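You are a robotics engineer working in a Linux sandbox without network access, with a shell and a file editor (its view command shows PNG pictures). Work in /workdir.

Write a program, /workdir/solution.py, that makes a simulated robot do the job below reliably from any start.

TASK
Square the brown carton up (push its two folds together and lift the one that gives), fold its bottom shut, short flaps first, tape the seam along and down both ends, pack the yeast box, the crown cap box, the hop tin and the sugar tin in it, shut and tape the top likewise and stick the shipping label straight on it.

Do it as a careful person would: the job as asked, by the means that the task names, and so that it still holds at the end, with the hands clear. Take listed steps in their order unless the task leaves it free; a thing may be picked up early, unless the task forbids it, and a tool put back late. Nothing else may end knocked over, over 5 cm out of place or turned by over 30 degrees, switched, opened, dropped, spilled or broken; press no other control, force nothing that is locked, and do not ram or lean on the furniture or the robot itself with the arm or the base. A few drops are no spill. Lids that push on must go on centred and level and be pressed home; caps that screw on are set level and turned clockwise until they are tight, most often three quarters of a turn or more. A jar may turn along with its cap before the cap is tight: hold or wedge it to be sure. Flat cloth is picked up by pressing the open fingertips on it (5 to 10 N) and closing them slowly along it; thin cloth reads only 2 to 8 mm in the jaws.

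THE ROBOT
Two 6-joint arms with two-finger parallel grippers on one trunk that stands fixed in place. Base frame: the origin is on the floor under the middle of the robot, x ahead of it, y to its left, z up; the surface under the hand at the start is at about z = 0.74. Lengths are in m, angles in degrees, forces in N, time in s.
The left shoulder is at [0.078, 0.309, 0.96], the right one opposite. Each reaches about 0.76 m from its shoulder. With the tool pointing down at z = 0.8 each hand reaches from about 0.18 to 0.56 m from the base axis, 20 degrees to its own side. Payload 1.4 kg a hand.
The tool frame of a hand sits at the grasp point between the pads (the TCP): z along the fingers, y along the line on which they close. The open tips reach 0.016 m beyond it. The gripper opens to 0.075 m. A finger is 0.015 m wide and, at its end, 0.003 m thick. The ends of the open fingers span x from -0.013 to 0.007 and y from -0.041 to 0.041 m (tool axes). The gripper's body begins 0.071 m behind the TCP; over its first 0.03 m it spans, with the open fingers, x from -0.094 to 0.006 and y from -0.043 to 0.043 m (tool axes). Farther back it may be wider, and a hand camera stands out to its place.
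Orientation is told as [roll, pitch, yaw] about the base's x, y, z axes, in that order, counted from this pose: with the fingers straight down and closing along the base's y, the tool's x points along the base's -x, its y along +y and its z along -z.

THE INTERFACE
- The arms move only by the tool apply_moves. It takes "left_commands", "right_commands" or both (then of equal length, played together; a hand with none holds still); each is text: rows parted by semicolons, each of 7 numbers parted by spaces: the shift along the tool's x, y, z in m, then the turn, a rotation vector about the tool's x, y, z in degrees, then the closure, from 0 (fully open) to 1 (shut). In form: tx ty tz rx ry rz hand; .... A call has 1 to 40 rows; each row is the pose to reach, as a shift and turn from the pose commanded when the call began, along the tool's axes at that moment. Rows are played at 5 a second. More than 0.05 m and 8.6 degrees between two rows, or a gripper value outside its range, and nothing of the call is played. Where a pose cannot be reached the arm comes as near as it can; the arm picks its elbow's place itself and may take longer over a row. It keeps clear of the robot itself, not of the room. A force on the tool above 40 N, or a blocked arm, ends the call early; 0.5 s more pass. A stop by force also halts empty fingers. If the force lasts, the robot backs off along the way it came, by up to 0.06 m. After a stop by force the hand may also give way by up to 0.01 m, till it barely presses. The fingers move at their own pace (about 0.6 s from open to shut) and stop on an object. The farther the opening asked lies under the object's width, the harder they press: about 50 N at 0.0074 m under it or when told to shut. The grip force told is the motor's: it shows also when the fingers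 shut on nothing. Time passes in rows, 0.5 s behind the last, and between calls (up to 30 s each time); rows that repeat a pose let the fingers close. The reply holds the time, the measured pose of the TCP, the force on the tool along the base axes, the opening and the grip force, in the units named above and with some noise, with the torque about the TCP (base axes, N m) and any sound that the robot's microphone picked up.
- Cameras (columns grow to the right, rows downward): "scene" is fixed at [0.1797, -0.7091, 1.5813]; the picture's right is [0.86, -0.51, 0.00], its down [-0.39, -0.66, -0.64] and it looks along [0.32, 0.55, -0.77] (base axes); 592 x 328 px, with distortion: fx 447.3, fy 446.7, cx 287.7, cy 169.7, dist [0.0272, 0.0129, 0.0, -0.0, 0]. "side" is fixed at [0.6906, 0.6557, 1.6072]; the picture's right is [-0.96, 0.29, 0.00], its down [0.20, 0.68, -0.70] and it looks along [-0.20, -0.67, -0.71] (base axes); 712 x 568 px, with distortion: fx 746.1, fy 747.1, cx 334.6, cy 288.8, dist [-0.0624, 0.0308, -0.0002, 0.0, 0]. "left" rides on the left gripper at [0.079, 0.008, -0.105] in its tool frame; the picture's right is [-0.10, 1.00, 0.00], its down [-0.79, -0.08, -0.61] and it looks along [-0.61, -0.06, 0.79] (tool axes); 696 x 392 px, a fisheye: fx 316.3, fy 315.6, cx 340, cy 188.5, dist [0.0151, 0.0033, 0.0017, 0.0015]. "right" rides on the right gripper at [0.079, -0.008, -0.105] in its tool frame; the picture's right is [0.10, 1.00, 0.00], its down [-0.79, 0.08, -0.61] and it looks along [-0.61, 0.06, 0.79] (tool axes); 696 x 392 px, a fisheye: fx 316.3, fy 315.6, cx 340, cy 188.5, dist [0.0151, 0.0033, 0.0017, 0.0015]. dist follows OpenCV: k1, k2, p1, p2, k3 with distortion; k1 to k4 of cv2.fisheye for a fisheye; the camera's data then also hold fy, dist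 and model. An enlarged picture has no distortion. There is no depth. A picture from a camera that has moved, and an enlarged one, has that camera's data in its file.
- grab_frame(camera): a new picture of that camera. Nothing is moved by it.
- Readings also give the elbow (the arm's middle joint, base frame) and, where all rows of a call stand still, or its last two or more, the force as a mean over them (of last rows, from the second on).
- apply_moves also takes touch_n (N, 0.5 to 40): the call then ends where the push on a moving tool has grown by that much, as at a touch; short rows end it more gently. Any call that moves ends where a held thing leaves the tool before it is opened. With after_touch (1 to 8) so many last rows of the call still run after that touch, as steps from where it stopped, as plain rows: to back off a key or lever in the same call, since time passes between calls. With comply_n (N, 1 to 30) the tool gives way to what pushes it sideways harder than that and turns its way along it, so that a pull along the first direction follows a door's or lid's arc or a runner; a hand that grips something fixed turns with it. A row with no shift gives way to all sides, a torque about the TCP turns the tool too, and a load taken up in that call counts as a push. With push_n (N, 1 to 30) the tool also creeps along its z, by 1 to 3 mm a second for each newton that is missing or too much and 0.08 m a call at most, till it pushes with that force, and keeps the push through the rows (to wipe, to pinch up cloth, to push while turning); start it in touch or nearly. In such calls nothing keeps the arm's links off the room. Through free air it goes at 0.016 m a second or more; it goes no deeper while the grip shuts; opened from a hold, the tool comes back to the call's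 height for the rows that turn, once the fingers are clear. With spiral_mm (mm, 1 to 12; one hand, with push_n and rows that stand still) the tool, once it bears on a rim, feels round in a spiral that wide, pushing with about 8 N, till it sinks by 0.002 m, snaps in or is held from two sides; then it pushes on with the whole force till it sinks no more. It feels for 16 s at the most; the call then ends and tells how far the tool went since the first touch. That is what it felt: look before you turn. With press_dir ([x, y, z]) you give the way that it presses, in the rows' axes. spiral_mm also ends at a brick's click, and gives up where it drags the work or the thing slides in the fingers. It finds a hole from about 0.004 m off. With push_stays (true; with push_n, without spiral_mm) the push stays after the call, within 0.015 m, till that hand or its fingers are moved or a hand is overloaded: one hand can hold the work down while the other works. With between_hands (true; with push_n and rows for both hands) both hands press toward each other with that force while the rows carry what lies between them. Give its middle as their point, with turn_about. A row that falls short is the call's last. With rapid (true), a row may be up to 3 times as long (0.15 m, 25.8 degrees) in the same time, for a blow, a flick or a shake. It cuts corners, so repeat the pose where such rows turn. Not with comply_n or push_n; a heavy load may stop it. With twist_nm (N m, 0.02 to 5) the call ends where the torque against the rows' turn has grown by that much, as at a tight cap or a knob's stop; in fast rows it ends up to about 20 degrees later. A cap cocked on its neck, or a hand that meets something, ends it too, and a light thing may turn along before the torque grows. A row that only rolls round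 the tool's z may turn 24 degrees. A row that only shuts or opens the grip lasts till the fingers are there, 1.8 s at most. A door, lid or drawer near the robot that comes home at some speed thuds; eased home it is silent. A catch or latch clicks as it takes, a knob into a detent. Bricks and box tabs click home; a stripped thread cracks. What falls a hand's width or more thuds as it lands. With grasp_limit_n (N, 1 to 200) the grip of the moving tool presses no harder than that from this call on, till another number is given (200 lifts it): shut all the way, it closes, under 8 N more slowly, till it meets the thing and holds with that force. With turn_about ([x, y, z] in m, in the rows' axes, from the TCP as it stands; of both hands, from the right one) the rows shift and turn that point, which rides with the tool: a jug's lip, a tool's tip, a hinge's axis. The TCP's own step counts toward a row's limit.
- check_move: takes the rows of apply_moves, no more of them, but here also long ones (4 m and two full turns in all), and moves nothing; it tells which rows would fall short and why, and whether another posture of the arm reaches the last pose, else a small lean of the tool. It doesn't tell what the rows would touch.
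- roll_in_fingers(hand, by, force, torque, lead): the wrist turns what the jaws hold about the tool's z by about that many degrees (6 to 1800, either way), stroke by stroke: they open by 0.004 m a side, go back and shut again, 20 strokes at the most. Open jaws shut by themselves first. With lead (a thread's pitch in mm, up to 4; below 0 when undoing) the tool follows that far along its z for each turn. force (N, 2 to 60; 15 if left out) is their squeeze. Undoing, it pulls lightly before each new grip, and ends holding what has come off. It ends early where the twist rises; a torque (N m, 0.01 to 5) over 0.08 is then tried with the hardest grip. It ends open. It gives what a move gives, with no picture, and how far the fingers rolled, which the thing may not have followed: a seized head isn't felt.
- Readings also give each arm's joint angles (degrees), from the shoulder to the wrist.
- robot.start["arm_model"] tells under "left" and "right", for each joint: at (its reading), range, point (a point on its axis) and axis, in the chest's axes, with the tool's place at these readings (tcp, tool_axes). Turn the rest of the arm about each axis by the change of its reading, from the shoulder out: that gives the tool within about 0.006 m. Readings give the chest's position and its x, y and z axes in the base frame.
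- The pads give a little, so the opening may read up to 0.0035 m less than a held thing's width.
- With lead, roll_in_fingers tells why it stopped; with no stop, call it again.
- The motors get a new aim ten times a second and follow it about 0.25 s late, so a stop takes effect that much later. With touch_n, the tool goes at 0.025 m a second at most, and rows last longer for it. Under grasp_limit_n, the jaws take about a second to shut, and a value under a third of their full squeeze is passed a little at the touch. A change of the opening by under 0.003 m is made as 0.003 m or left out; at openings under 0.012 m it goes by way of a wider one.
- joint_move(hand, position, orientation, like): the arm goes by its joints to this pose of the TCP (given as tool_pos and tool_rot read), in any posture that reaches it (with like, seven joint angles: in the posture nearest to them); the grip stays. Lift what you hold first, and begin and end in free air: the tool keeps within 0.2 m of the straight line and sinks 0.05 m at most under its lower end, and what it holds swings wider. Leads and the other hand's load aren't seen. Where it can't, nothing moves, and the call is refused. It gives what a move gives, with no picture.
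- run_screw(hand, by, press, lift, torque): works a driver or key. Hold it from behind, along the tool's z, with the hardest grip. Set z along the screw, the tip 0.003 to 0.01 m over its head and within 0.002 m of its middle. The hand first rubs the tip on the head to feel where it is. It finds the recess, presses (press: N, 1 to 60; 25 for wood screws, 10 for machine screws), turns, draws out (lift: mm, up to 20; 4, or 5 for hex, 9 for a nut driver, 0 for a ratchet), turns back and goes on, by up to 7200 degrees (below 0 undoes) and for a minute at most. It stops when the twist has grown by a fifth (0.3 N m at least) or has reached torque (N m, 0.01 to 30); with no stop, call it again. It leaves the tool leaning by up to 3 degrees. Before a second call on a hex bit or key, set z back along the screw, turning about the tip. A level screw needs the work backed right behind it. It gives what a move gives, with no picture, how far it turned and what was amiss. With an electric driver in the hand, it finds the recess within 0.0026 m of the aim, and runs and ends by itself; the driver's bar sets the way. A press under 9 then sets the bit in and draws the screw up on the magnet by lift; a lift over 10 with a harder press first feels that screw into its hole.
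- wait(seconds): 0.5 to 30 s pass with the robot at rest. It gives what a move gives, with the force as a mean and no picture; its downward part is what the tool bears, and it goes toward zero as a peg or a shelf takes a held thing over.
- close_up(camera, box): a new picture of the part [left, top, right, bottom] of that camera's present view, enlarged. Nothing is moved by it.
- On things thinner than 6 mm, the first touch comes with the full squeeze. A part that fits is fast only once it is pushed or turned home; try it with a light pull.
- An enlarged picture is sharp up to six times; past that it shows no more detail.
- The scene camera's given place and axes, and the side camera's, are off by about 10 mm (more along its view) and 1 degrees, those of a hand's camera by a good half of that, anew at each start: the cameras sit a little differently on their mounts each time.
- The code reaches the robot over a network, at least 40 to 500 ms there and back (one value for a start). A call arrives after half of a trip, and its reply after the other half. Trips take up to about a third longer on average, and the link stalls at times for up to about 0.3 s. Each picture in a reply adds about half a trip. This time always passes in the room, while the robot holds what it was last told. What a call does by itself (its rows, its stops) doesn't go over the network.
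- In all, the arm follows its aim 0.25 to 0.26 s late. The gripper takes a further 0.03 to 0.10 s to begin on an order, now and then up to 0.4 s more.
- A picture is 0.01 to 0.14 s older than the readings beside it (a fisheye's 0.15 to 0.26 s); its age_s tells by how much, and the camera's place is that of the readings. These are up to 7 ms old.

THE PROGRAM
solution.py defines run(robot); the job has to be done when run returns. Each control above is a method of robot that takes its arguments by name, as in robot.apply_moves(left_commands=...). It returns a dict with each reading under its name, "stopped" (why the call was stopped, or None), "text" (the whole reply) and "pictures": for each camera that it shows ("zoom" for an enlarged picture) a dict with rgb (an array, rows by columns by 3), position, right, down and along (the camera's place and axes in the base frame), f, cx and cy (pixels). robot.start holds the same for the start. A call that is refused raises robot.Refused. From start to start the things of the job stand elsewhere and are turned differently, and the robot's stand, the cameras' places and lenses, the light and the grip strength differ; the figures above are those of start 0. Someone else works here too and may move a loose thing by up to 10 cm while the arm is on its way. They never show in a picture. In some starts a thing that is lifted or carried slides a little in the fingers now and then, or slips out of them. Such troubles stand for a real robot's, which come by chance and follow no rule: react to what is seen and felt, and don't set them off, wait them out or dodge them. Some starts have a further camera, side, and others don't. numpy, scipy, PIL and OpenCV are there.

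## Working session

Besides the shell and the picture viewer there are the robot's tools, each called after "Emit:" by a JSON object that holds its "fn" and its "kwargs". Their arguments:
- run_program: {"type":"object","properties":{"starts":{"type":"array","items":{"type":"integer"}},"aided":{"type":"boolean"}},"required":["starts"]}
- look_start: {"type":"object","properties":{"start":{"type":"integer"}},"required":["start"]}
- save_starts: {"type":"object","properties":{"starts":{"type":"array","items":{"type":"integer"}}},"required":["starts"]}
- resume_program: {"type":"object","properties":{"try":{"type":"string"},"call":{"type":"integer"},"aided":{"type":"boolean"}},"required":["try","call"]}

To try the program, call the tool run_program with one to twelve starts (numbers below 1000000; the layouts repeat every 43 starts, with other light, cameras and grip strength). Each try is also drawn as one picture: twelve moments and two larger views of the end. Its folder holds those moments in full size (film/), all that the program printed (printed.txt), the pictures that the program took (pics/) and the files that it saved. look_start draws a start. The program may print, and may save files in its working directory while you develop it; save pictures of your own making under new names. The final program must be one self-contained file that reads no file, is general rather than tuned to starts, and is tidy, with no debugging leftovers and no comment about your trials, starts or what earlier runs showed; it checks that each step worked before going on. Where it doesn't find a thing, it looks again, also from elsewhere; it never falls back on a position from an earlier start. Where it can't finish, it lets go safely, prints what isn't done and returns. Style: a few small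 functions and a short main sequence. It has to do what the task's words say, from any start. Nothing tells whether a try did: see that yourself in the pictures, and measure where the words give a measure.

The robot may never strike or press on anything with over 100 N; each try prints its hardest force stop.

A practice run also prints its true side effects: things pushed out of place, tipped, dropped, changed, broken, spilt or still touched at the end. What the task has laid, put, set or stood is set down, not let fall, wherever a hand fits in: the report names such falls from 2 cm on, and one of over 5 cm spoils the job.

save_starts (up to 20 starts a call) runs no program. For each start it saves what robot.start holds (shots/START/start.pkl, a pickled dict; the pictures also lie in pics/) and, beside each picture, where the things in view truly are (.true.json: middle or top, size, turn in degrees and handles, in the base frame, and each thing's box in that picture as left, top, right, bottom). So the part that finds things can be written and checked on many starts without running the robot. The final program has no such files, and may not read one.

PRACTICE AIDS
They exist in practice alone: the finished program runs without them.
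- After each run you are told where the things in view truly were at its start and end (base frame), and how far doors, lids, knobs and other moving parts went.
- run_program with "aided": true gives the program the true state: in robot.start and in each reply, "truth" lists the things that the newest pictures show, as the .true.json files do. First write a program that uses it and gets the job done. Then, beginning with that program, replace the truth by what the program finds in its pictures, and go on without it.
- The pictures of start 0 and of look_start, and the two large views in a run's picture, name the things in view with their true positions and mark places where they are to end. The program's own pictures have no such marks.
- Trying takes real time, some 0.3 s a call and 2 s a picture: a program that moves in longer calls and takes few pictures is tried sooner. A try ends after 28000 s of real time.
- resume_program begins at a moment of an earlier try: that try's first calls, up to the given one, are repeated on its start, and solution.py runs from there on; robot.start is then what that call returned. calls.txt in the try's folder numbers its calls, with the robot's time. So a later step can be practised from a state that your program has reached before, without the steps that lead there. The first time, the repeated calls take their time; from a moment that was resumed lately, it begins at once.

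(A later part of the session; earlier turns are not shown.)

```bash
cd /workdir/dev; for f in e17 e18 e21 e22 e26 e29 e30 e32 e34 e35; do echo "## $f"; cat $f.py; done; cat dry.py mk.py coll.py tr.py
```

```text
## e17
def run(robot):
    B=begin(robot,STATE);L,R=B.L,B.R;SHOW[:]=['red tape gun'];H=.189;F=T((.425,.021,.74),rot('z',169))
    def gun(s,z,phi,fs=0,fz=0): return carrying(R,F@gunpose(s,z,phi),GRIPB,F[:3,:3]@(fs,0,fz))
    def step(way,c,v=.04):
        B.go({R:[gun(*a) for a in way]},v=v,hold=2);G=np.linalg.inv(F)@R.pose@np.linalg.inv(GRIPB)
        t=truth(zoom('side',at(F,c),.09)).get('red tape gun')
        log('roller',G[:3,3],'phi %.0f'%np.degrees(np.arctan2(-G[2,0],-G[0,0])),'true',t and at(np.linalg.inv(F),t['centre'])+G[:3,:3]@(.141,-.046,0))
    c=(-.11,0,H-.01)
    step([(-.1365,H-.05,85,0,0),(-.1365,H-.05,85,10,0)],c)
    step([(-.1365,H-.02,85,9,2)],c)
    step([(-.1365,H-.005,82,7,3),(-.136,H+.015,80,0,4)],c)
    step([(-.125,H+.02,78,1,2),(-.105,H+.02,78,2,0)],c)
    step([(-.105,H+.0125,78,1,-8)],c)
    step([(-.05,H+.0125,80,3,-8)],(-.08,0,H))
    checkpoint('a',F=F)
    P=tip((-.03,-.06,H),leaning(15,-40,90))
    B.go({L:[L.pose,shifted(L.pose,(-.015,.01,.015))]},v=.05);snap('side')
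    B.go({L:[(F@shifted(P,(.08,-.03,.025)),1),F@shifted(P,(0,0,.015)),F@P,loaded(L,F@P,(0,0,-10))]},v=.1,hold=1);snap('side')
    checkpoint('b')
    c=(.1,0,H-.01)
    step([(.05,H+.0125,55,3,-8),(.11,H+.0125,42,3,-8)],(.05,0,H))
    step([(.125,H+.0125,40,3,-2),(.145,H+.01,38,3,0),(.145,H-.015,38,1,-2)],c)
    step([(.1365,H-.015,38,-7,-1),(.1365,H-.05,38,-7,-3)],c)
    checkpoint('c')
    step([(.1365,H-.05,55,-6,-1)],c)
    step([(.1365,H-.05,70,-6,-1)],c)
    step([(.16,H-.05,70,0,0),(.17,H+.03,70,0,0)],c);snap('side');zoom('scene',at(F,(0,0,H)),.2)
    checkpoint('d')
## e18
def run(robot):
    B=begin(robot,STATE);L,R=B.L,B.R;SHOW[:]=['red tape gun','brown carton'];H=.189;F=T((.425,.021,.74),rot('z',169))
    def gun(s,z,phi,fs=0,fz=0): return carrying(R,F@gunpose(s,z,phi),GRIPB,F[:3,:3]@(fs,0,fz))
    def step(way,c=None,v=.04):
        B.go({R:[gun(*a) for a in way]},v=v,hold=2);G=np.linalg.inv(F)@R.pose@np.linalg.inv(GRIPB)
        t=truth(zoom('side',at(F,c),.09) if c else robot.grab_frame(camera='side')).get('red tape gun')
        log('roller',G[:3,3],'phi %.0f'%np.degrees(np.arctan2(-G[2,0],-G[0,0])),'true',t and at(np.linalg.inv(F),t['centre'])+G[:3,:3]@(.141,-.046,0))
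    P=tip((.02,-.062,H),leaning(10,-42,90),(.003,0,.016))
    B.go({L:[L.pose,shifted(L.pose,(-.015,.01,.015))]},v=.05)
    B.go({L:[(F@shifted(P,(.03,-.03,.025)),0),F@shifted(P,(0,0,.015)),F@P,loaded(L,F@P,(0,0,-9))]},v=.1,hold=1);snap('side')
    step([(.05,H+.0125,55,1,-8),(.105,H+.0125,42,1,-8)],v=.06)
    B.go({L:loaded(L,F@P,(0,0,-18))})
    c=(.1,0,H-.01)
    step([(.11,H+.0125,40,0,0),(.145,H+.012,38),(.145,H-.015,38)],v=.08)
    step([(.1365,H-.015,38,-10,0)],v=.06)
    step([(.1365,H-.07,38,-10,-1)],c)
    step([(.1365,H-.07,60,-6,-1)],c)
    step([(.15,H-.07,50,0,0),(.18,H+.03,55,0,0)],v=.1)
    B.go({L:[L.pose,shifted(L.pose,(0,.02,.04))]});snap('side')
    checkpoint('a')
    G=T((.292,-.369,.769),rot('z',60))@T((.141,-.046,0),np.eye(3))
    B.go({R:[carrying(R,g,GRIPB) for g in(F@T((0,.16,0),np.eye(3))@gunpose(.1,H+.03,55),T((.42,-.22,.95),between(G,F@gunpose(0,0,55),.5)[:3,:3]),shifted(G,(0,0,.1)),shifted(G,(0,0,.02)))]},hold=1)
    B.go({R:[carrying(R,G,GRIPB),G@GRIPB]},v=.05,hold=1)
    B.go({R:[(None,.3),(None,.3),shifted(G@GRIPB,(0,0,.1)),T((.3,-.25,.95),rot('y',-25)@R0)]})
    F=square(boxframe()@spin(90),165)
    B.go({L:[(F@tip((.14,-.03,H+.04),leaning(30,-10,180)),0)]},hold=1);snap('left')
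    checkpoint('b',F=F)
## e21
def run(robot):
    B=begin(robot,STATE);L,R=B.L,B.R;SHOW[:]=['brown carton inside','brown carton']
    B.go({L:[shifted(L.cmd,(0,.15,.02))]})
    a=68;push=12;shut={L:.15,R:1}
    P0=square(B.F,0)@T((0,0,.138),np.eye(3));P1=T((.46,.0,.74+.124),rot('y',90))
    def ways(Ps,off=0,f=0):
        return {h:[(loaded(h,P@tip((0,h.side*(.089+off),0),side_grip(h.side,65,a),(0,0,.016)),P[:3,:3]@(0,-h.side*f,0)),shut[h]) for P in Ps] for h in(B.L,B.R)}
    B.go(ways([P0],.07));B.go(ways([P0],.02));B.go(ways([P0]),v=.06);B.go(ways([P0],0,push),v=.06,hold=1)
    Ps=clear([between(P0,P1,t) for t in np.linspace(0,1,7)],np.eye(4),[(x,0,z) for x in(-.124,.124) for z in(-.138,.051)],.015)
    def rel():
        t=truth(snap('side'));w=[np.array(t['brown carton %s wall'%n]['centre']) for n in('back','left','right') if 'brown carton %s wall'%n in t];c=np.array(t['brown carton']['centre'])
        log('  rel front wall to R tip',(c-where(R))*1000,'apart',np.linalg.norm(where(L)-where(R)),w)
    rel();B.go(ways(Ps[:1],0,push),v=.1,hold=1);rel();B.took(robot.wait(seconds=4));rel()
    for P in Ps[1:]: B.go(ways([P],0,push),v=.1,w=25,hold=1);rel()
    B.go(ways([P1],0,push),v=.05,hold=1);rel()
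    B.go(ways([P1]),v=.06);B.go(ways([P1],.05),v=.1);rel()
    checkpoint('a')
## e22
def run(robot):
    B=begin(robot,STATE);L,R=B.L,B.R;SHOW[:]=['brown carton inside','yeast box','crown cap box','hop tin','sugar tin']
    S=T((.509,.001,.864),rot('y',-90));E=T((.39,.04,.74),rot('z',90));G=tip((.03,-.087,.16),rot('y',22)@R0)
    B.go({R:T((.3,-.33,.97),rot('y',-25)@R0),L:[shifted(L.cmd,(-.1,.03,.06))]})
    B.go({L:[T((.27,.1,1.0),rot('y',-50)@R0),(S@shifted(G,(.025,0,.045)),.3)]},hold=1);snap('side')
    B.go({L:S@G},v=.1,hold=1);B.go({L:(None,1)},hold=2);snap('side')
    C=[(x,y,z) for x in(-.124,.124) for y in(-.089,.089) for z in(0,.189)]
    Ms=clear([between(S@G,E@G,t) for t in np.linspace(0,1,13)],G,C,.02)
    B.go({L:Ms[:7]},v=.12,w=30);snap('side')
    B.go({L:Ms[7:]},v=.12,w=30,hold=1);snap('side')
    B.go({L:E@G},v=.05,hold=1);B.go({L:[(None,.4),(None,.4),E@shifted(G,(.02,0,.06))]})
    B.go({L:T((.36,.3,.99),rot('y',-15)@R0)})
    checkpoint('a');park(L,'hop tin',(.54,.42),-45)
    for n,slot,th,off in(('crown cap box',(.042,.034),5,-.022),('yeast box',(.042,-.034),5,-.022),('hop tin',(-.04,.034),-22,0),('sugar tin',(-.04,-.034),-22,0)):
        F=square(boxframe()@spin(90),90);pack(L,n,F,slot,th,off)
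    checkpoint('b')
## e26
def run(robot):
    B=begin(robot,STATE);L,R=B.L,B.R;SHOW[:]=[];H=.1055
    F=square(boxlong(.392,.037,89),90)
    jobs=[(h,hinge(F,-90*h.side,-.085,H-.002),F[:3,:3]@leaning(36*h.side,0,180*(h is L)),35) for h in(L,R)]
    B.go({h:shifted(on_flap(Hg,M,-20),(0,h.side*.1,.06)) for h,Hg,M,e in jobs})
    fold(jobs,-20);unfold(jobs,-15);rest(L,R);snap('side')
    checkpoint('a');SHOW[:]=['yeast box','crown cap box','hop tin','sugar tin']
    park(L,'hop tin',(.54,.42),-45)
    for n,slot,th,off,push in(('yeast box',(.045,.034),5,-.022,0),('crown cap box',(.043,-.034),5,-.02,0),('hop tin',(-.035,.034),-15,0,.022),('sugar tin',(-.033,-.034),-15,0,.022)):
        F=square(boxlong(.392,.037,89),90);pack(L,n,F,slot,th,off,push)
    checkpoint('b');SHOW[:]=[]
    F=square(boxlong(.392,.037,89),90)
    jobs=[(h,hinge(F,90+90*h.side,.127,.0995),F[:3,:3]@leaning(32*h.side,0,180*(h is L)),e) for h,e in((L,110),(R,148))]
    fold(jobs,-20);unfold(jobs);rest(L,R);snap('side');boxlong(.392,.037,89)
    checkpoint('c')
## e29
def run(robot):
    B=begin(robot,STATE);L,R=B.L,B.R;H=.1055;SHOW[:]=['yeast box','crown cap box','hop tin','sugar tin']
    park(L,'hop tin',(.52,.42),-45)
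    for n,y,floor in(('yeast box',.033,.007),('crown cap box',-.033,.007),('hop tin',.033,.037),('sugar tin',-.033,.047)):
        F=square(boxlong(.392,.037,89),90);pack(L,n,F,y,floor)
    checkpoint('a')
    F=square(boxlong(.383,.036,85),90)
    jobs=[(h,hinge(F,90+90*h.side,.122,.0995),lambda a,h=h:F[:3,:3]@leaning(h.side*np.interp(a,(100,150),(32,22)),0,180*(h is L)),152) for h in(L,R)]
    fold(jobs,-16,4.5);B.took(robot.wait(seconds=8));unfold(jobs,45);rest(L,R);snap('side');SHOW[:]=[]
    F=square(boxlong(.383,.036,85),90)
    turn_box(F,T((.44,.03,.74),rot('z',167)),.168,.002,.098);rest(L,R)
    F=square(boxlong(.43,.03,165),165);snap('side')
    checkpoint('b')
    jobs=[(L,hinge(F,90,.087,H-.002,.05),lambda a:F[:3,:3]@leaning(30,-25,180),90),(R,hinge(F,-90,.087,H-.002,0),lambda a:F[:3,:3]@leaning(15,38,180),90)]
    fold(jobs,-30,7);B.took(robot.wait(seconds=8));zoom('side',at(F,(0,0,.1)),.2);unfold(jobs,20);rest(L,R);snap('side');boxlong(.43,.03,165)
    checkpoint('c')
## e30
def run(robot):
    B=begin(robot,STATE);L,R=B.L,B.R;H=.1055;SHOW[:]=[]
    F=square(boxlong(.415,.028,164),165)
    jobs=[(L,hinge(F,90,.087,H-.002,0),lambda a:F[:3,:3]@leaning(20,-32,180),86),(R,hinge(F,-90,.087,H-.002,0),lambda a:F[:3,:3]@leaning(15,35,180),86)]
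    log([[round(ease(h,[on_flap(Hg,M(a),a)])) for a in(-40,0,90)] for h,Hg,M,e in jobs])
    fold(jobs,-22,7);B.took(robot.wait(seconds=8));unfold(jobs,20);rest(L,R);snap('side')
    G=gunframe(.291,-.371,62);take_gun(G)
    F=square(boxlong(.415,.028,164),165)
    tape(F,H,G);lay_gun(G);rest(R)
    F=square(boxlong(.415,.028,164),165)
    B.go({L:[(F@tip((.14,-.03,H+.06),leaning(30,-10,180)),0)]},hold=1);snap('left');rest(L);snap('side')
    checkpoint('c')
## e32
def run(robot):
    B=begin(robot,STATE);L,R=B.L,B.R;H=.1055;SHOW[:]=[];F=square(boxlong(.435,.02,165),165)
    def gun(s,z,phi,fs=0,fz=0): return carrying(R,F@gunpose(s,z,phi),GRIPB,F[:3,:3]@(fs,0,fz))
    tell(F);B.go({R:gun(-.15,H-.06,85)},v=.05)
    B.go({R:gun(-.125,H-.06,85)},v=.05,hold=1);s=tell(F)[0,3]
    for i,f in enumerate((2,3,4,5,6,8)):
        B.go({R:gun(s,H-.06+.004*i,85,f,0)},v=.06,hold=2);tell(F)
    for z in(-.03,-.02,-.01,0):
        B.go({R:gun(s,H+z,85,8,0)},v=.05,hold=1);tell(F)
    B.go({R:[gun(s,H,83),gun(s-.005,H+.02,80)]},v=.08,hold=1);tell(F)
    B.go({R:[gun(-.115,H+.02,80),gun(-.115,H,80)]},v=.08,hold=1);z=tell(F)[2,3]
    for i,f in enumerate((2,3,4,5,6,8)):
        B.go({R:gun(-.11+.01*i,z,80,1,-f)},v=.06,hold=2);tell(F)
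    P=tip((.0,-.068,H),leaning(8,-18,180))
    B.go({L:[L.pose,shifted(L.pose,(-.01,.01,.02))]},v=.08);B.go({L:(F@shifted(P,(.06,-.02,.03)),1)})
    B.go({L:[F@shifted(P,(0,0,.02)),F@P,loaded(L,F@P,(0,0,-14))]},v=.1,hold=1);tell(F)
    B.go({R:[gun(.03,z,55,1,-8),gun(.11,z,40,1,-8)]},v=.06,hold=1);tell(F)
    checkpoint('a',F=F)
    B.go({R:[gun(.115,z,38),gun(.15,z+.003,35),gun(.15,z-.025,35)]},v=.08,hold=1);tell(F)
    B.go({R:gun(.125,z-.025,35)},v=.05,hold=1);s=tell(F)[0,3]
    for i,f in enumerate((3,5,7,9)):
        B.go({R:gun(s,z-.03-.008*i,35,-f,0),L:loaded(L,F@P,F[:3,:3]@(max(0,f-4),0,-18))},v=.06,hold=2);tell(F)
    B.go({R:gun(s,z-.07,35,-9,0)},v=.04,hold=2);tell(F)
    for phi in(44,52,60):
        B.go({R:gun(s,z-.07,phi,-8,-1)},v=.04,hold=2);tell(F)
    B.go({R:[gun(.145,z-.07,55),gun(.18,H+.04,55)],L:loaded(L,F@P,(0,0,-15))},v=.1);tell(F)
    B.go({R:[carrying(R,F@T((0,.16,0),np.eye(3))@gunpose(.1,H+.06,55),GRIPB)]});tell(F)
    B.go({L:[L.pose,shifted(L.pose,(0,.02,.05))]})
    B.go({L:[(F@tip((.14,-.03,H+.06),leaning(30,-10,180)),0)]},hold=1);snap('left');rest(L)
    G=gunframe0=T((.291,-.371,.769),rot('z',62))@T((.141,-.046,0),np.eye(3))
    B.go({R:carrying(R,T((.42,-.22,.95),between(G,F@gunpose(0,0,55),.5)[:3,:3]),GRIPB)});lay_gun(G);rest(R)
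    checkpoint('b',F=F)
    o=[tip((x,-.05,.86),rot('z',a)@rot('y',-l)@rot('z',y)@R0) for x in(.64,) for a in(0,30,60) for l in(20,30,40) for y in(-110,-90,90,110)]
    M=max([M for M in o if ease(R,[M])>4],key=lambda M:at(M,CAM['right'][0])[0]);log(ease(R,[M]),at(M,CAM['right'][0]))
    B.go({R:[(shifted(M,(-.1,-.1,.1)),0),M]},hold=1);snap('right')
## e34
def run(robot):
    B=begin(robot,STATE);L,R=B.L,B.R;SHOW[:]=['shipping label','label feeder'];H=.1055
    Lb=T((.665,-.28,.815),rot('z',0));G=tip((-.04,0,0),flat(28,90))
    def look(c,cam='side'): zoom(cam,c,.11);log(*extra(B.last))
    B.go({R:[(Lb@shifted(G,(-.1,0,.08)),.55),Lb@shifted(G,(-.04,0,.0))]},hold=1);snap('right')
    B.go({R:Lb@G},v=.05,hold=1);look(at(Lb,(-.03,0,0)))
    B.go({R:(None,1)},hold=3);look(at(Lb,(-.03,0,0)))
    B.go({R:Lb@shifted(G,(-.02,0,.012))},v=.03,hold=1);look(at(Lb,(-.03,0,0)))
    B.go({R:Lb@shifted(G,(-.06,0,.06))},v=.05,hold=1);look(at(Lb,(-.06,0,.04)));snap('right')
    F=square(boxlong(.435,.02,165),165);D=F@T((0,-.044,H),rot('z',180))
    B.go({R:[Lb@shifted(G,(-.1,.05,.14)),D@shifted(G,(0,0,.10))]},hold=1);look(at(D,(0,0,.07)));snap('right')
    checkpoint('a',F=F)
## e35
def run(robot):
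    B=begin(robot,STATE);L,R=B.L,B.R;SHOW[:]=['shipping label'];H=.1055;F=B.F
    def look(cam='side'): zoom(cam,at(D,(0,0,.02)),.11);log(at(np.linalg.inv(D),where(R)),*extra(B.last))
    D=F@T((0,-.044,H),rot('z',180));P=lambda x,z:D@tip((x,0,z),flat(28,90))
    B.go({L:T((.35,.45,.98),rot('y',-20)@R0)})
    B.go({R:P(-.02,.08)},hold=1);look()
    B.go({R:P(-.02,.05)},v=.04,hold=1);look()
    B.go({R:[P(-.03,.035),P(-.038,.012)]},v=.04,hold=1);look()
    B.go({R:P(-.038,-.005)},v=.04,hold=2);look()
    B.go({R:[P(-.038,.012),(P(-.038,.016),.85)]},v=.04,hold=3);look()
    B.go({R:P(-.07,.025)},v=.03,hold=1);look()
    B.go({R:P(-.09,.07)},v=.08,hold=1);look()
    Q=lambda x,z,f=0:loaded(R,D@tip((x,0,z),rot('z',55)@rot('y',-10)@R0),(0,0,-f))
    B.go({R:[(Q(.02,.06),1),Q(.02,.02)]});B.go({R:[Q(.02,0),Q(.02,0,8)]},v=.05,hold=2);look()
    B.go({R:[Q(.02,0),Q(.02,.02),Q(-.04,.03),Q(-.04,0),Q(-.04,0,8)]},v=.08,hold=2);look()
    B.go({R:[Q(-.04,0),Q(-.04,.06)]});rest(R);look()
    checkpoint('a')
"""kinematic dry run of /workdir/solution.py: python3 dry.py START"""
import sys,pickle,os,numpy as np,io
import coll
os.makedirs('/tmp/dry',exist_ok=True);os.chdir('/tmp/dry');open('log.txt','w').close()
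ns={};exec(compile(open('/workdir/solution.py').read(),'sol','exec'),ns)
st=pickle.load(open(f'/workdir/shots/{sys.argv[1]}/start.pkl','rb'))
import tr;TR=list(tr.things(sys.argv[1]).values())
if len(sys.argv)>2:
    x,y,a=map(float,sys.argv[2:5]);u=np.array((np.cos(np.radians(a)),np.sin(np.radians(a)),0))
    TR+=[dict(name='brown carton',centre=(x,y,.87)-.085*u,yaw=a-90,tilt=90),dict(name='brown carton inside',top=(x,y,.92),yaw=a-90)]+[dict(name='brown carton %s wall'%n,centre=(x,y,.8)+k*.122*np.array((-u[1],u[0],0)),now=90) for n,k in(('left',1),('right',-1))]+[dict(name='brown carton left top flap',now=50,centre=(0,0,0))]
class Fake:
    class Refused(Exception): pass
    def __init__(s): s.start=st;s._n=1;s.t=0;s.m=None
    def init(s):
        if s.m is None:
            B=ns['B'];s.m={h.name:[h.kin,h.q.copy(),h.cmd.copy(),0] for h in(B.L,B.R)}
    def reply(s):
        s.init();s._n+=1;r=dict(text='',stopped=None,time_s=s.t,pictures={},truth=[])
        for n,(k,q,c,g) in s.m.items():
            M=k.fk(q);r.update({n+'_tool_pos':M[:3,3],n+'_tool_rot':ns['to_rpy'](M[:3,:3]),n+'_joint angles':np.insert(np.degrees(q),2,0),n+'_contact_force':[0,0,0],n+'_ft_torque':[0,0,0],n+'_finger_gap':max(.003,.075*(1-g)),n+'_grip_force':0})
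        return r
    def apply_moves(s,**kw):
        s.init()
        Q={n:[(s.m[n][1],s.m[n][3])] for n in s.m}
        for n in s.m:
            if n+'_commands' not in kw: continue
            k,q,c,g=s.m[n];worst=(0,)
            rows=[np.array(x.split(),float) for x in kw[n+'_commands'].split(';')]
            for i,x in enumerate(rows):
                M=c@ns['T'](x[:3],ns['rv'](np.radians(x[3:6])));q,e=k.ik(M,q);Q[n].append((q,x[6]))
                if e>worst[0]: worst=(e,i+1,len(rows),np.degrees(q).round(),M[:3,3])
            if worst[0]>.002: print('call',s._n,n,'SHORT',*worst)
            s.m[n]=[k,q,M,x[6]]
        W={}
        for i in range(1,len(rows)+1):
            P={n:coll.spheres(s.m[n][0],*Q[n][min(i,len(Q[n])-1)]) for n in Q}
            g,ij=coll.arms(P['left'],P['right'])
            for k,v in [('arms',(round(g,3),i,tuple(map(int,ij))))]+[(n+' '+f.__name__,(round(f(P[n]),3),i)) for n in P for f in(coll.beam,coll.table) if len(Q[n])>1]: W[k]=min(W.get(k,v),v)
        W={k:tuple(float(x) if isinstance(x,float) else x for x in v) for k,v in W.items() if v[0]<(.02 if k=='arms' else .012)}
        if W: print('call',s._n,'NEAR',W)
        s.t+=len(rows)/5+.7;return s.reply()
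    def wait(s,seconds): s.t+=seconds;return s.reply()
    def joint_move(s,hand,position,orientation,like=None):
        s.init();k,q,c,g=s.m[hand];M=ns['T'](position,ns['rpy'](orientation))
        q,e=k.ik(M,q if like is None else np.radians(like)[ns['J']],200)
        if e>.002: print('call',s._n,hand,'JUMP SHORT',e)
        s.m[hand]=[k,q,M,g];s.t+=2;return s.reply()
    def grab_frame(s,camera):
        r=s.reply();r['pictures']={camera:st['pictures'][camera]};r['truth']=TR;return r
    def close_up(s,camera,box):
        r=s.reply();r['pictures']={'zoom':st['pictures'][camera]};return r
ns['DRY']=True;f=Fake();ns['run'](f);print('dry ok: %d calls, %.0f s'%(f._n-1,f.t))
import sys,base64,zlib
src=''.join(open('/workdir/dev/'+f).read()+'\n' for f in ('kin.py','motion.py','devtools.py','lib.py'))
st='None'
if len(sys.argv)>2: st=repr(base64.b64encode(zlib.compress(open(sys.argv[2],'rb').read())).decode())
src+='STATE=%s\n'%st+open(sys.argv[1]).read()
compile(src,'s','exec');open('/workdir/solution.py','w').write(src)
import pickle,numpy as np
from kin import *
LI,SX,SF,SM,BEAM=pickle.load(open('/workdir/dev/spheres.pkl','rb'))
def spheres(k,q,c):
    M,P,A=k.chain(q);F=[]
    for i in(1,2):
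        x=unit(P[i+1]-P[i]);F.append(T(P[i],np.c_[x,A[1],np.cross(x,A[1])]))
    F+=[T(P[4],np.c_[A[4],A[1],np.cross(A[4],A[1])]),T(P[5],np.c_[A[4],np.cross(A[5],A[4]),A[5]]),M]
    F=np.array(F)[LI];x=SX[:,:3]+(1-c)*SF[:,None]*(0,.0375,0)
    return np.einsum('nij,nj->ni',F[:,:3,:3],x)+F[:,:3,3]
def arms(a,b):
    g=np.linalg.norm(a[:,None]-b[None],axis=2)-SX[:,3][:,None]-SX[:,3]-SM
    return g.min(),np.unravel_index(g.argmin(),g.shape)
def beam(a):
    e=np.maximum(np.c_[a[:,0]-.173,a[:,2]-.852],0);return (np.linalg.norm(e,axis=1)-SX[:,3])[3:].min()
def table(a): return (a[:,2]-SX[:,3]-.74)[:20].min()
import json,glob,numpy as np
def things(s):
    T={}
    for f in glob.glob(f'/workdir/shots/{s}/pics/*.true.json'):
        for t in json.load(open(f))['things']: T[t['name']]=t
    return T
def cframe(T):
    i=T['brown carton inside'];a=np.radians(i['yaw']+90);X=np.array([np.cos(a),np.sin(a)]);Y=np.array([-X[1],X[0]])
    return np.array(i['top'][:2])+.045*X+.12*Y,X,Y
if __name__=='__main__':
  for s in range(43):
    T=things(s);A,X,Y=cframe(T);o=[]
    for n in('yeast box','crown cap box','hop tin','sugar tin'):
        t=T[n];a=np.radians(t['yaw']);u=np.array([np.cos(a),np.sin(a)]);v=np.array([-u[1],u[0]])
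        g=np.linspace(-.5,.5,9);P=np.array([t['centre'][:2]+i*u*t['size'][0]+j*v*t['size'][1] for i in g for j in g if 'box' in n or i*i+j*j<=.251])
        x,y=(P-A)@X,(P-A)@Y
        if (abs(x)<.055).any(): o.append(y[abs(x)<.055].min())
    print(s,'%.0f'%(1000*min(o+[.3])),end='; ')
```

View /workdir/m.png

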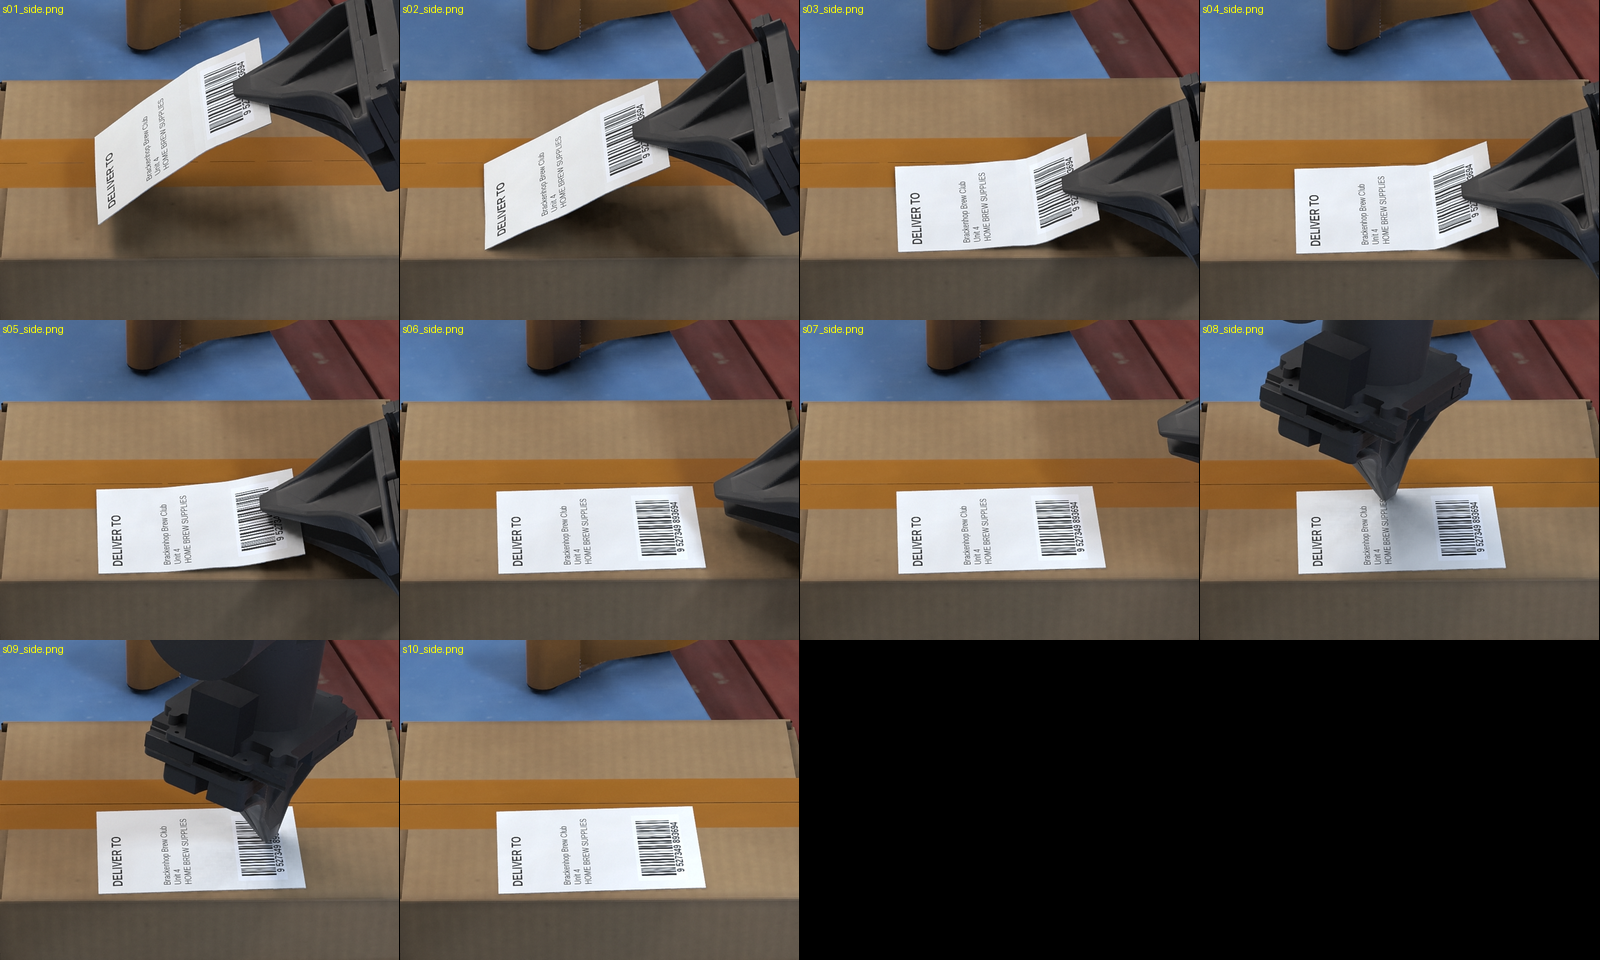

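```bash
cd /workdir; cat mont.py; ls shots/0/pics; python3 mont.py 4 400 $(for s in 0 1 2 3 4 5 6 7 8 9 10 11 13 14 15 16 17 18 19 20; do echo shots/$s/pics/000_scene.png; done)
```

```text
import sys
from PIL import Image,ImageDraw
def mont(files,cols=3,w=600,out='/workdir/m.png',label=True):
    ims=[Image.open(f).convert('RGB') for f in files]
    ims=[i.resize((int(i.width*k),int(i.height*k)),Image.LANCZOS) for i in ims for k in [min(w/i.width,.8*w/i.height)]]
    hs=[max(i.height for i in ims[a:a+cols]) for a in range(0,len(ims),cols)]
    W=Image.new('RGB',(w*cols,sum(hs)))
    for k,(i,f) in enumerate(zip(ims,files)):
        if label: ImageDraw.Draw(i).text((3,3),f.split('/')[-1],fill='yellow')
        W.paste(i,((k%cols)*w,sum(hs[:k//cols])))
    W.save(out)
if __name__=='__main__':
    mont(sys.argv[3:],int(sys.argv[1]),int(sys.argv[2]))
000_left.json
000_left.png
000_left.true.json
000_right.json
000_right.png
000_right.true.json
000_scene.json
000_scene.png
000_scene.true.json
000_side.json
000_side.png
000_side.true.json
```

View /workdir/m.png

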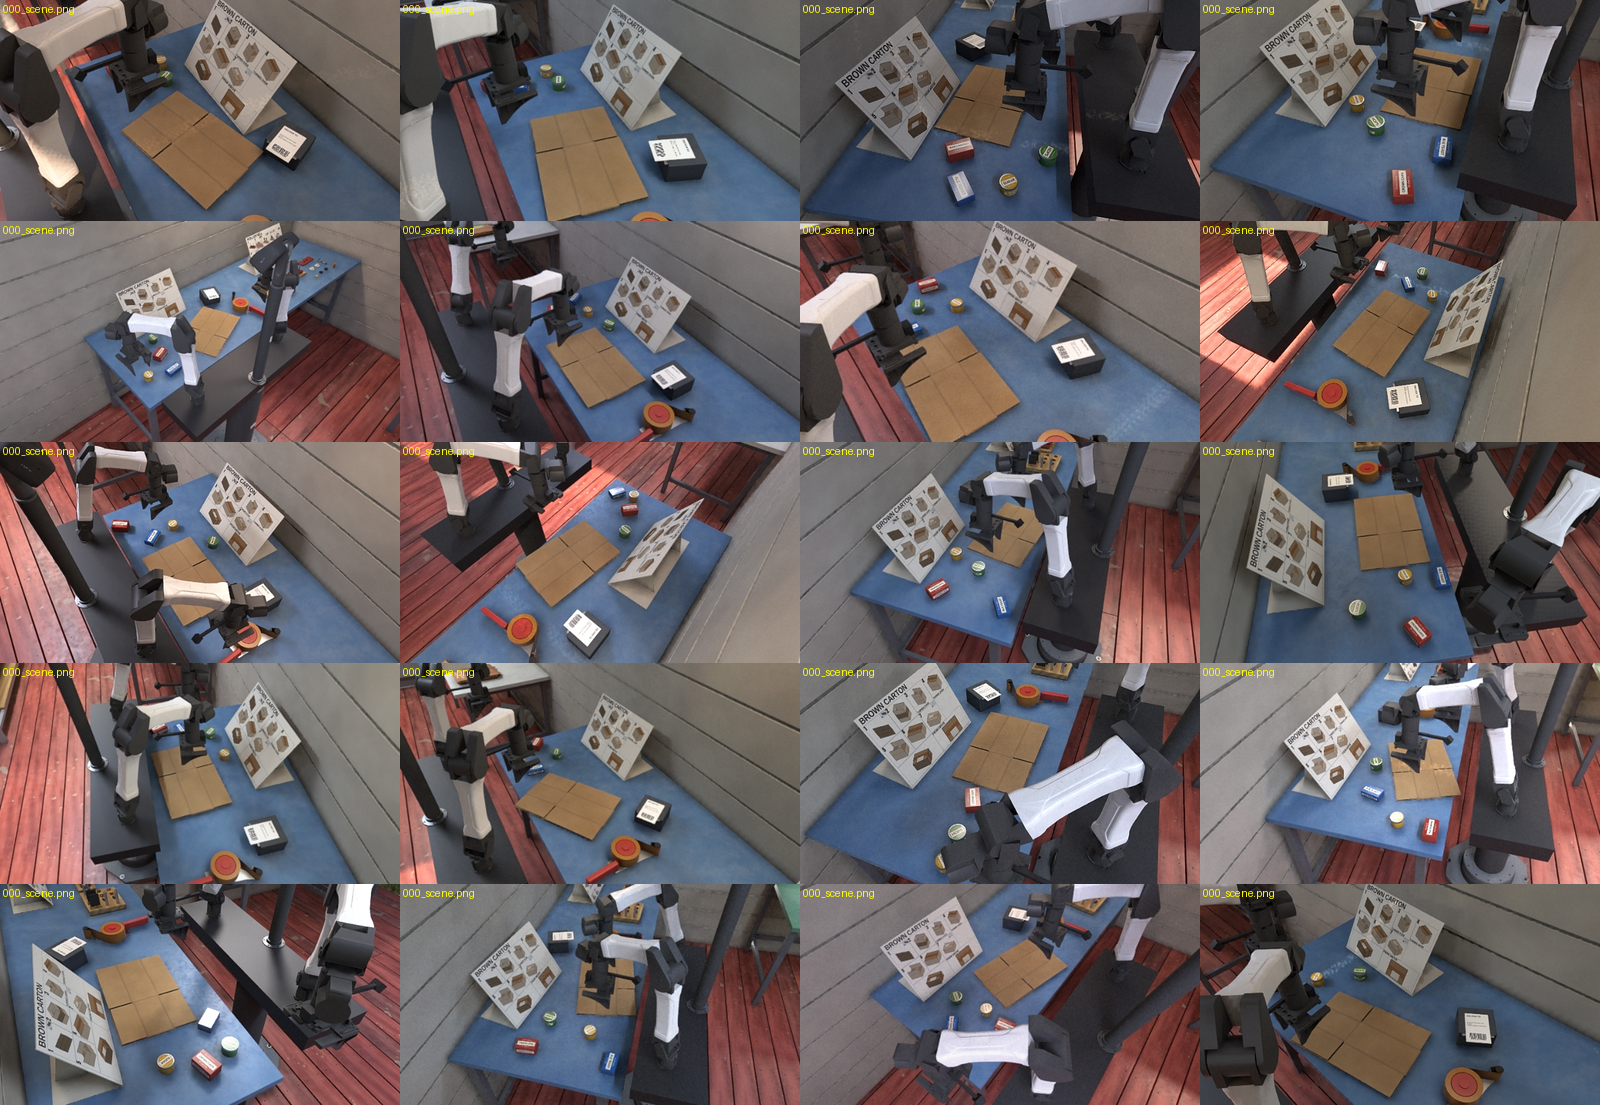

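```bash
cd /workdir; python3 mont.py 4 400 $(for s in 0 1 2 3 4 5 6 7 8 9; do echo shots/$s/pics/000_left.png shots/$s/pics/000_right.png; done); cat shots/0/pics/000_left.json; python3 -c "
import json;d=json.load(open('shots/0/pics/000_right.true.json'));print(d.keys())
for t in d['things'][:30]: print(t)"
```

```text
{"position": [0.1991, 0.4435, 1.062], "right": [0.0936, 0.9954, 0.0192], "down": [0.7894, -0.086, 0.6079], "along": [0.6067, -0.0418, -0.7938], "f": 316.3, "cx": 340.0, "cy": 188.5, "fy": 315.6, "dist": [0.0151, 0.0033, 0.0017, 0.0015], "model": "fisheye", "age_s": 0.252}dict_keys(['time_s', 'things'])
{'name': 'brown carton', 'centre': [0.428, -0.136, 0.742], 'size': [0.24, 0.101, 0.004], 'yaw': -75.0, 'tilt': 0, 'foot_top_z': [0.74, 0.743]}
{'name': 'yeast box', 'centre': [0.403, 0.096, 0.755], 'size': [0.085, 0.05, 0.03], 'yaw': 109.0, 'tilt': 0, 'foot_top_z': [0.74, 0.77], 'box': [480, 139, 540, 186]}
{'name': 'brown carton inside', 'top': [0.385, -0.147, 0.828], 'size': [0.228, 0.158], 'yaw': -75.0}
{'name': 'crown cap box', 'centre': [0.374, 0.231, 0.76], 'size': [0.08, 0.052, 0.04], 'yaw': 2.0, 'tilt': 0, 'foot_top_z': [0.74, 0.78], 'box': [552, 131, 606, 188]}
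{'name': 'hop tin', 'centre': [0.513, 0.078, 0.76], 'size': [0.054, 0.054, 0.04], 'yaw': -151.0, 'tilt': 0, 'foot_top_z': [0.74, 0.78], 'box': [459, 198, 496, 237]}
{'name': 'sugar tin', 'centre': [0.54, 0.176, 0.759], 'size': [0.05, 0.05, 0.038], 'yaw': 166.0, 'tilt': 0, 'foot_top_z': [0.74, 0.778], 'box': [499, 215, 532, 250]}
{'name': 'shipping label', 'centre': [0.676, -0.417, 0.815], 'size': [0.076, 0.114, 0.0], 'yaw': -71.0, 'tilt': 0, 'foot_top_z': [0.814, 0.816]}
{'name': 'brown carton left bottom flap', 'centre': [0.332, -0.125, 0.749], 'handles': [[0.305, -0.16, 0.75]], 'moves': 'turns', 'axis': [0.25, -0.97, 0.03], 'pivot': [0.374, -0.114, 0.749], 'now': 0.0, 'shut_open': [90.0, 0.0], 'box': [312, 51, 448, 132]}
{'name': 'brown carton front bottom flap', 'centre': [0.337, -0.16, 0.742], 'handles': [[0.294, -0.131, 0.742]], 'moves': 'turns', 'axis': [-0.25, 0.97, 0.0], 'pivot': [0.379, -0.149, 0.742], 'now': 0.0, 'shut_open': [90.0, 0.0], 'box': [257, 50, 448, 128]}
{'name': 'brown carton left wall', 'centre': [0.419, -0.102, 0.749], 'moves': 'turns', 'axis': [-0.97, -0.25, 0.0], 'pivot': [0.44, -0.184, 0.75], 'now': 2.0, 'shut_open': [90.0, 0.0], 'box': [322, 114, 448, 187]}
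{'name': 'brown carton back bottom flap', 'centre': [0.38, -0.324, 0.752], 'handles': [[0.356, -0.37, 0.752]], 'moves': 'turns', 'axis': [0.25, -0.97, 0.0], 'pivot': [0.422, -0.313, 0.752], 'now': 0.0, 'shut_open': [90.0, 0.0], 'box': [146, 67, 319, 152]}
{'name': 'brown carton right bottom flap', 'centre': [0.393, -0.357, 0.745], 'handles': [[0.352, -0.339, 0.744]], 'moves': 'turns', 'axis': [-0.25, 0.97, -0.03], 'pivot': [0.435, -0.346, 0.745], 'now': -0.0, 'shut_open': [90.0, 0.0]}
{'name': 'brown carton back wall', 'centre': [0.471, -0.3, 0.752], 'moves': 'turns', 'axis': [-0.97, -0.25, 0.0], 'pivot': [0.501, -0.416, 0.75], 'now': 178.0, 'shut_open': [90.0, 0.0], 'box': [168, 127, 333, 197]}
{'name': 'brown carton left top flap', 'centre': [0.506, -0.079, 0.749], 'handles': [[0.54, -0.07, 0.749]], 'moves': 'turns', 'axis': [-0.25, 0.97, -0.03], 'pivot': [0.464, -0.09, 0.749], 'now': 0.0, 'shut_open': [90.0, 0.0], 'box': [333, 173, 440, 228]}
{'name': 'brown carton front top flap', 'centre': [0.519, -0.112, 0.742], 'handles': [[0.552, -0.103, 0.742]], 'moves': 'turns', 'axis': [0.25, -0.97, 0.0], 'pivot': [0.477, -0.123, 0.742], 'now': 0.0, 'shut_open': [90.0, 0.0], 'box': [330, 188, 340, 226]}
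{'name': 'brown carton back top flap', 'centre': [0.562, -0.276, 0.752], 'handles': [[0.595, -0.267, 0.752]], 'moves': 'turns', 'axis': [-0.25, 0.97, 0.0], 'pivot': [0.52, -0.287, 0.752], 'now': 0.0, 'shut_open': [90.0, 0.0], 'box': [238, 188, 337, 239]}
```

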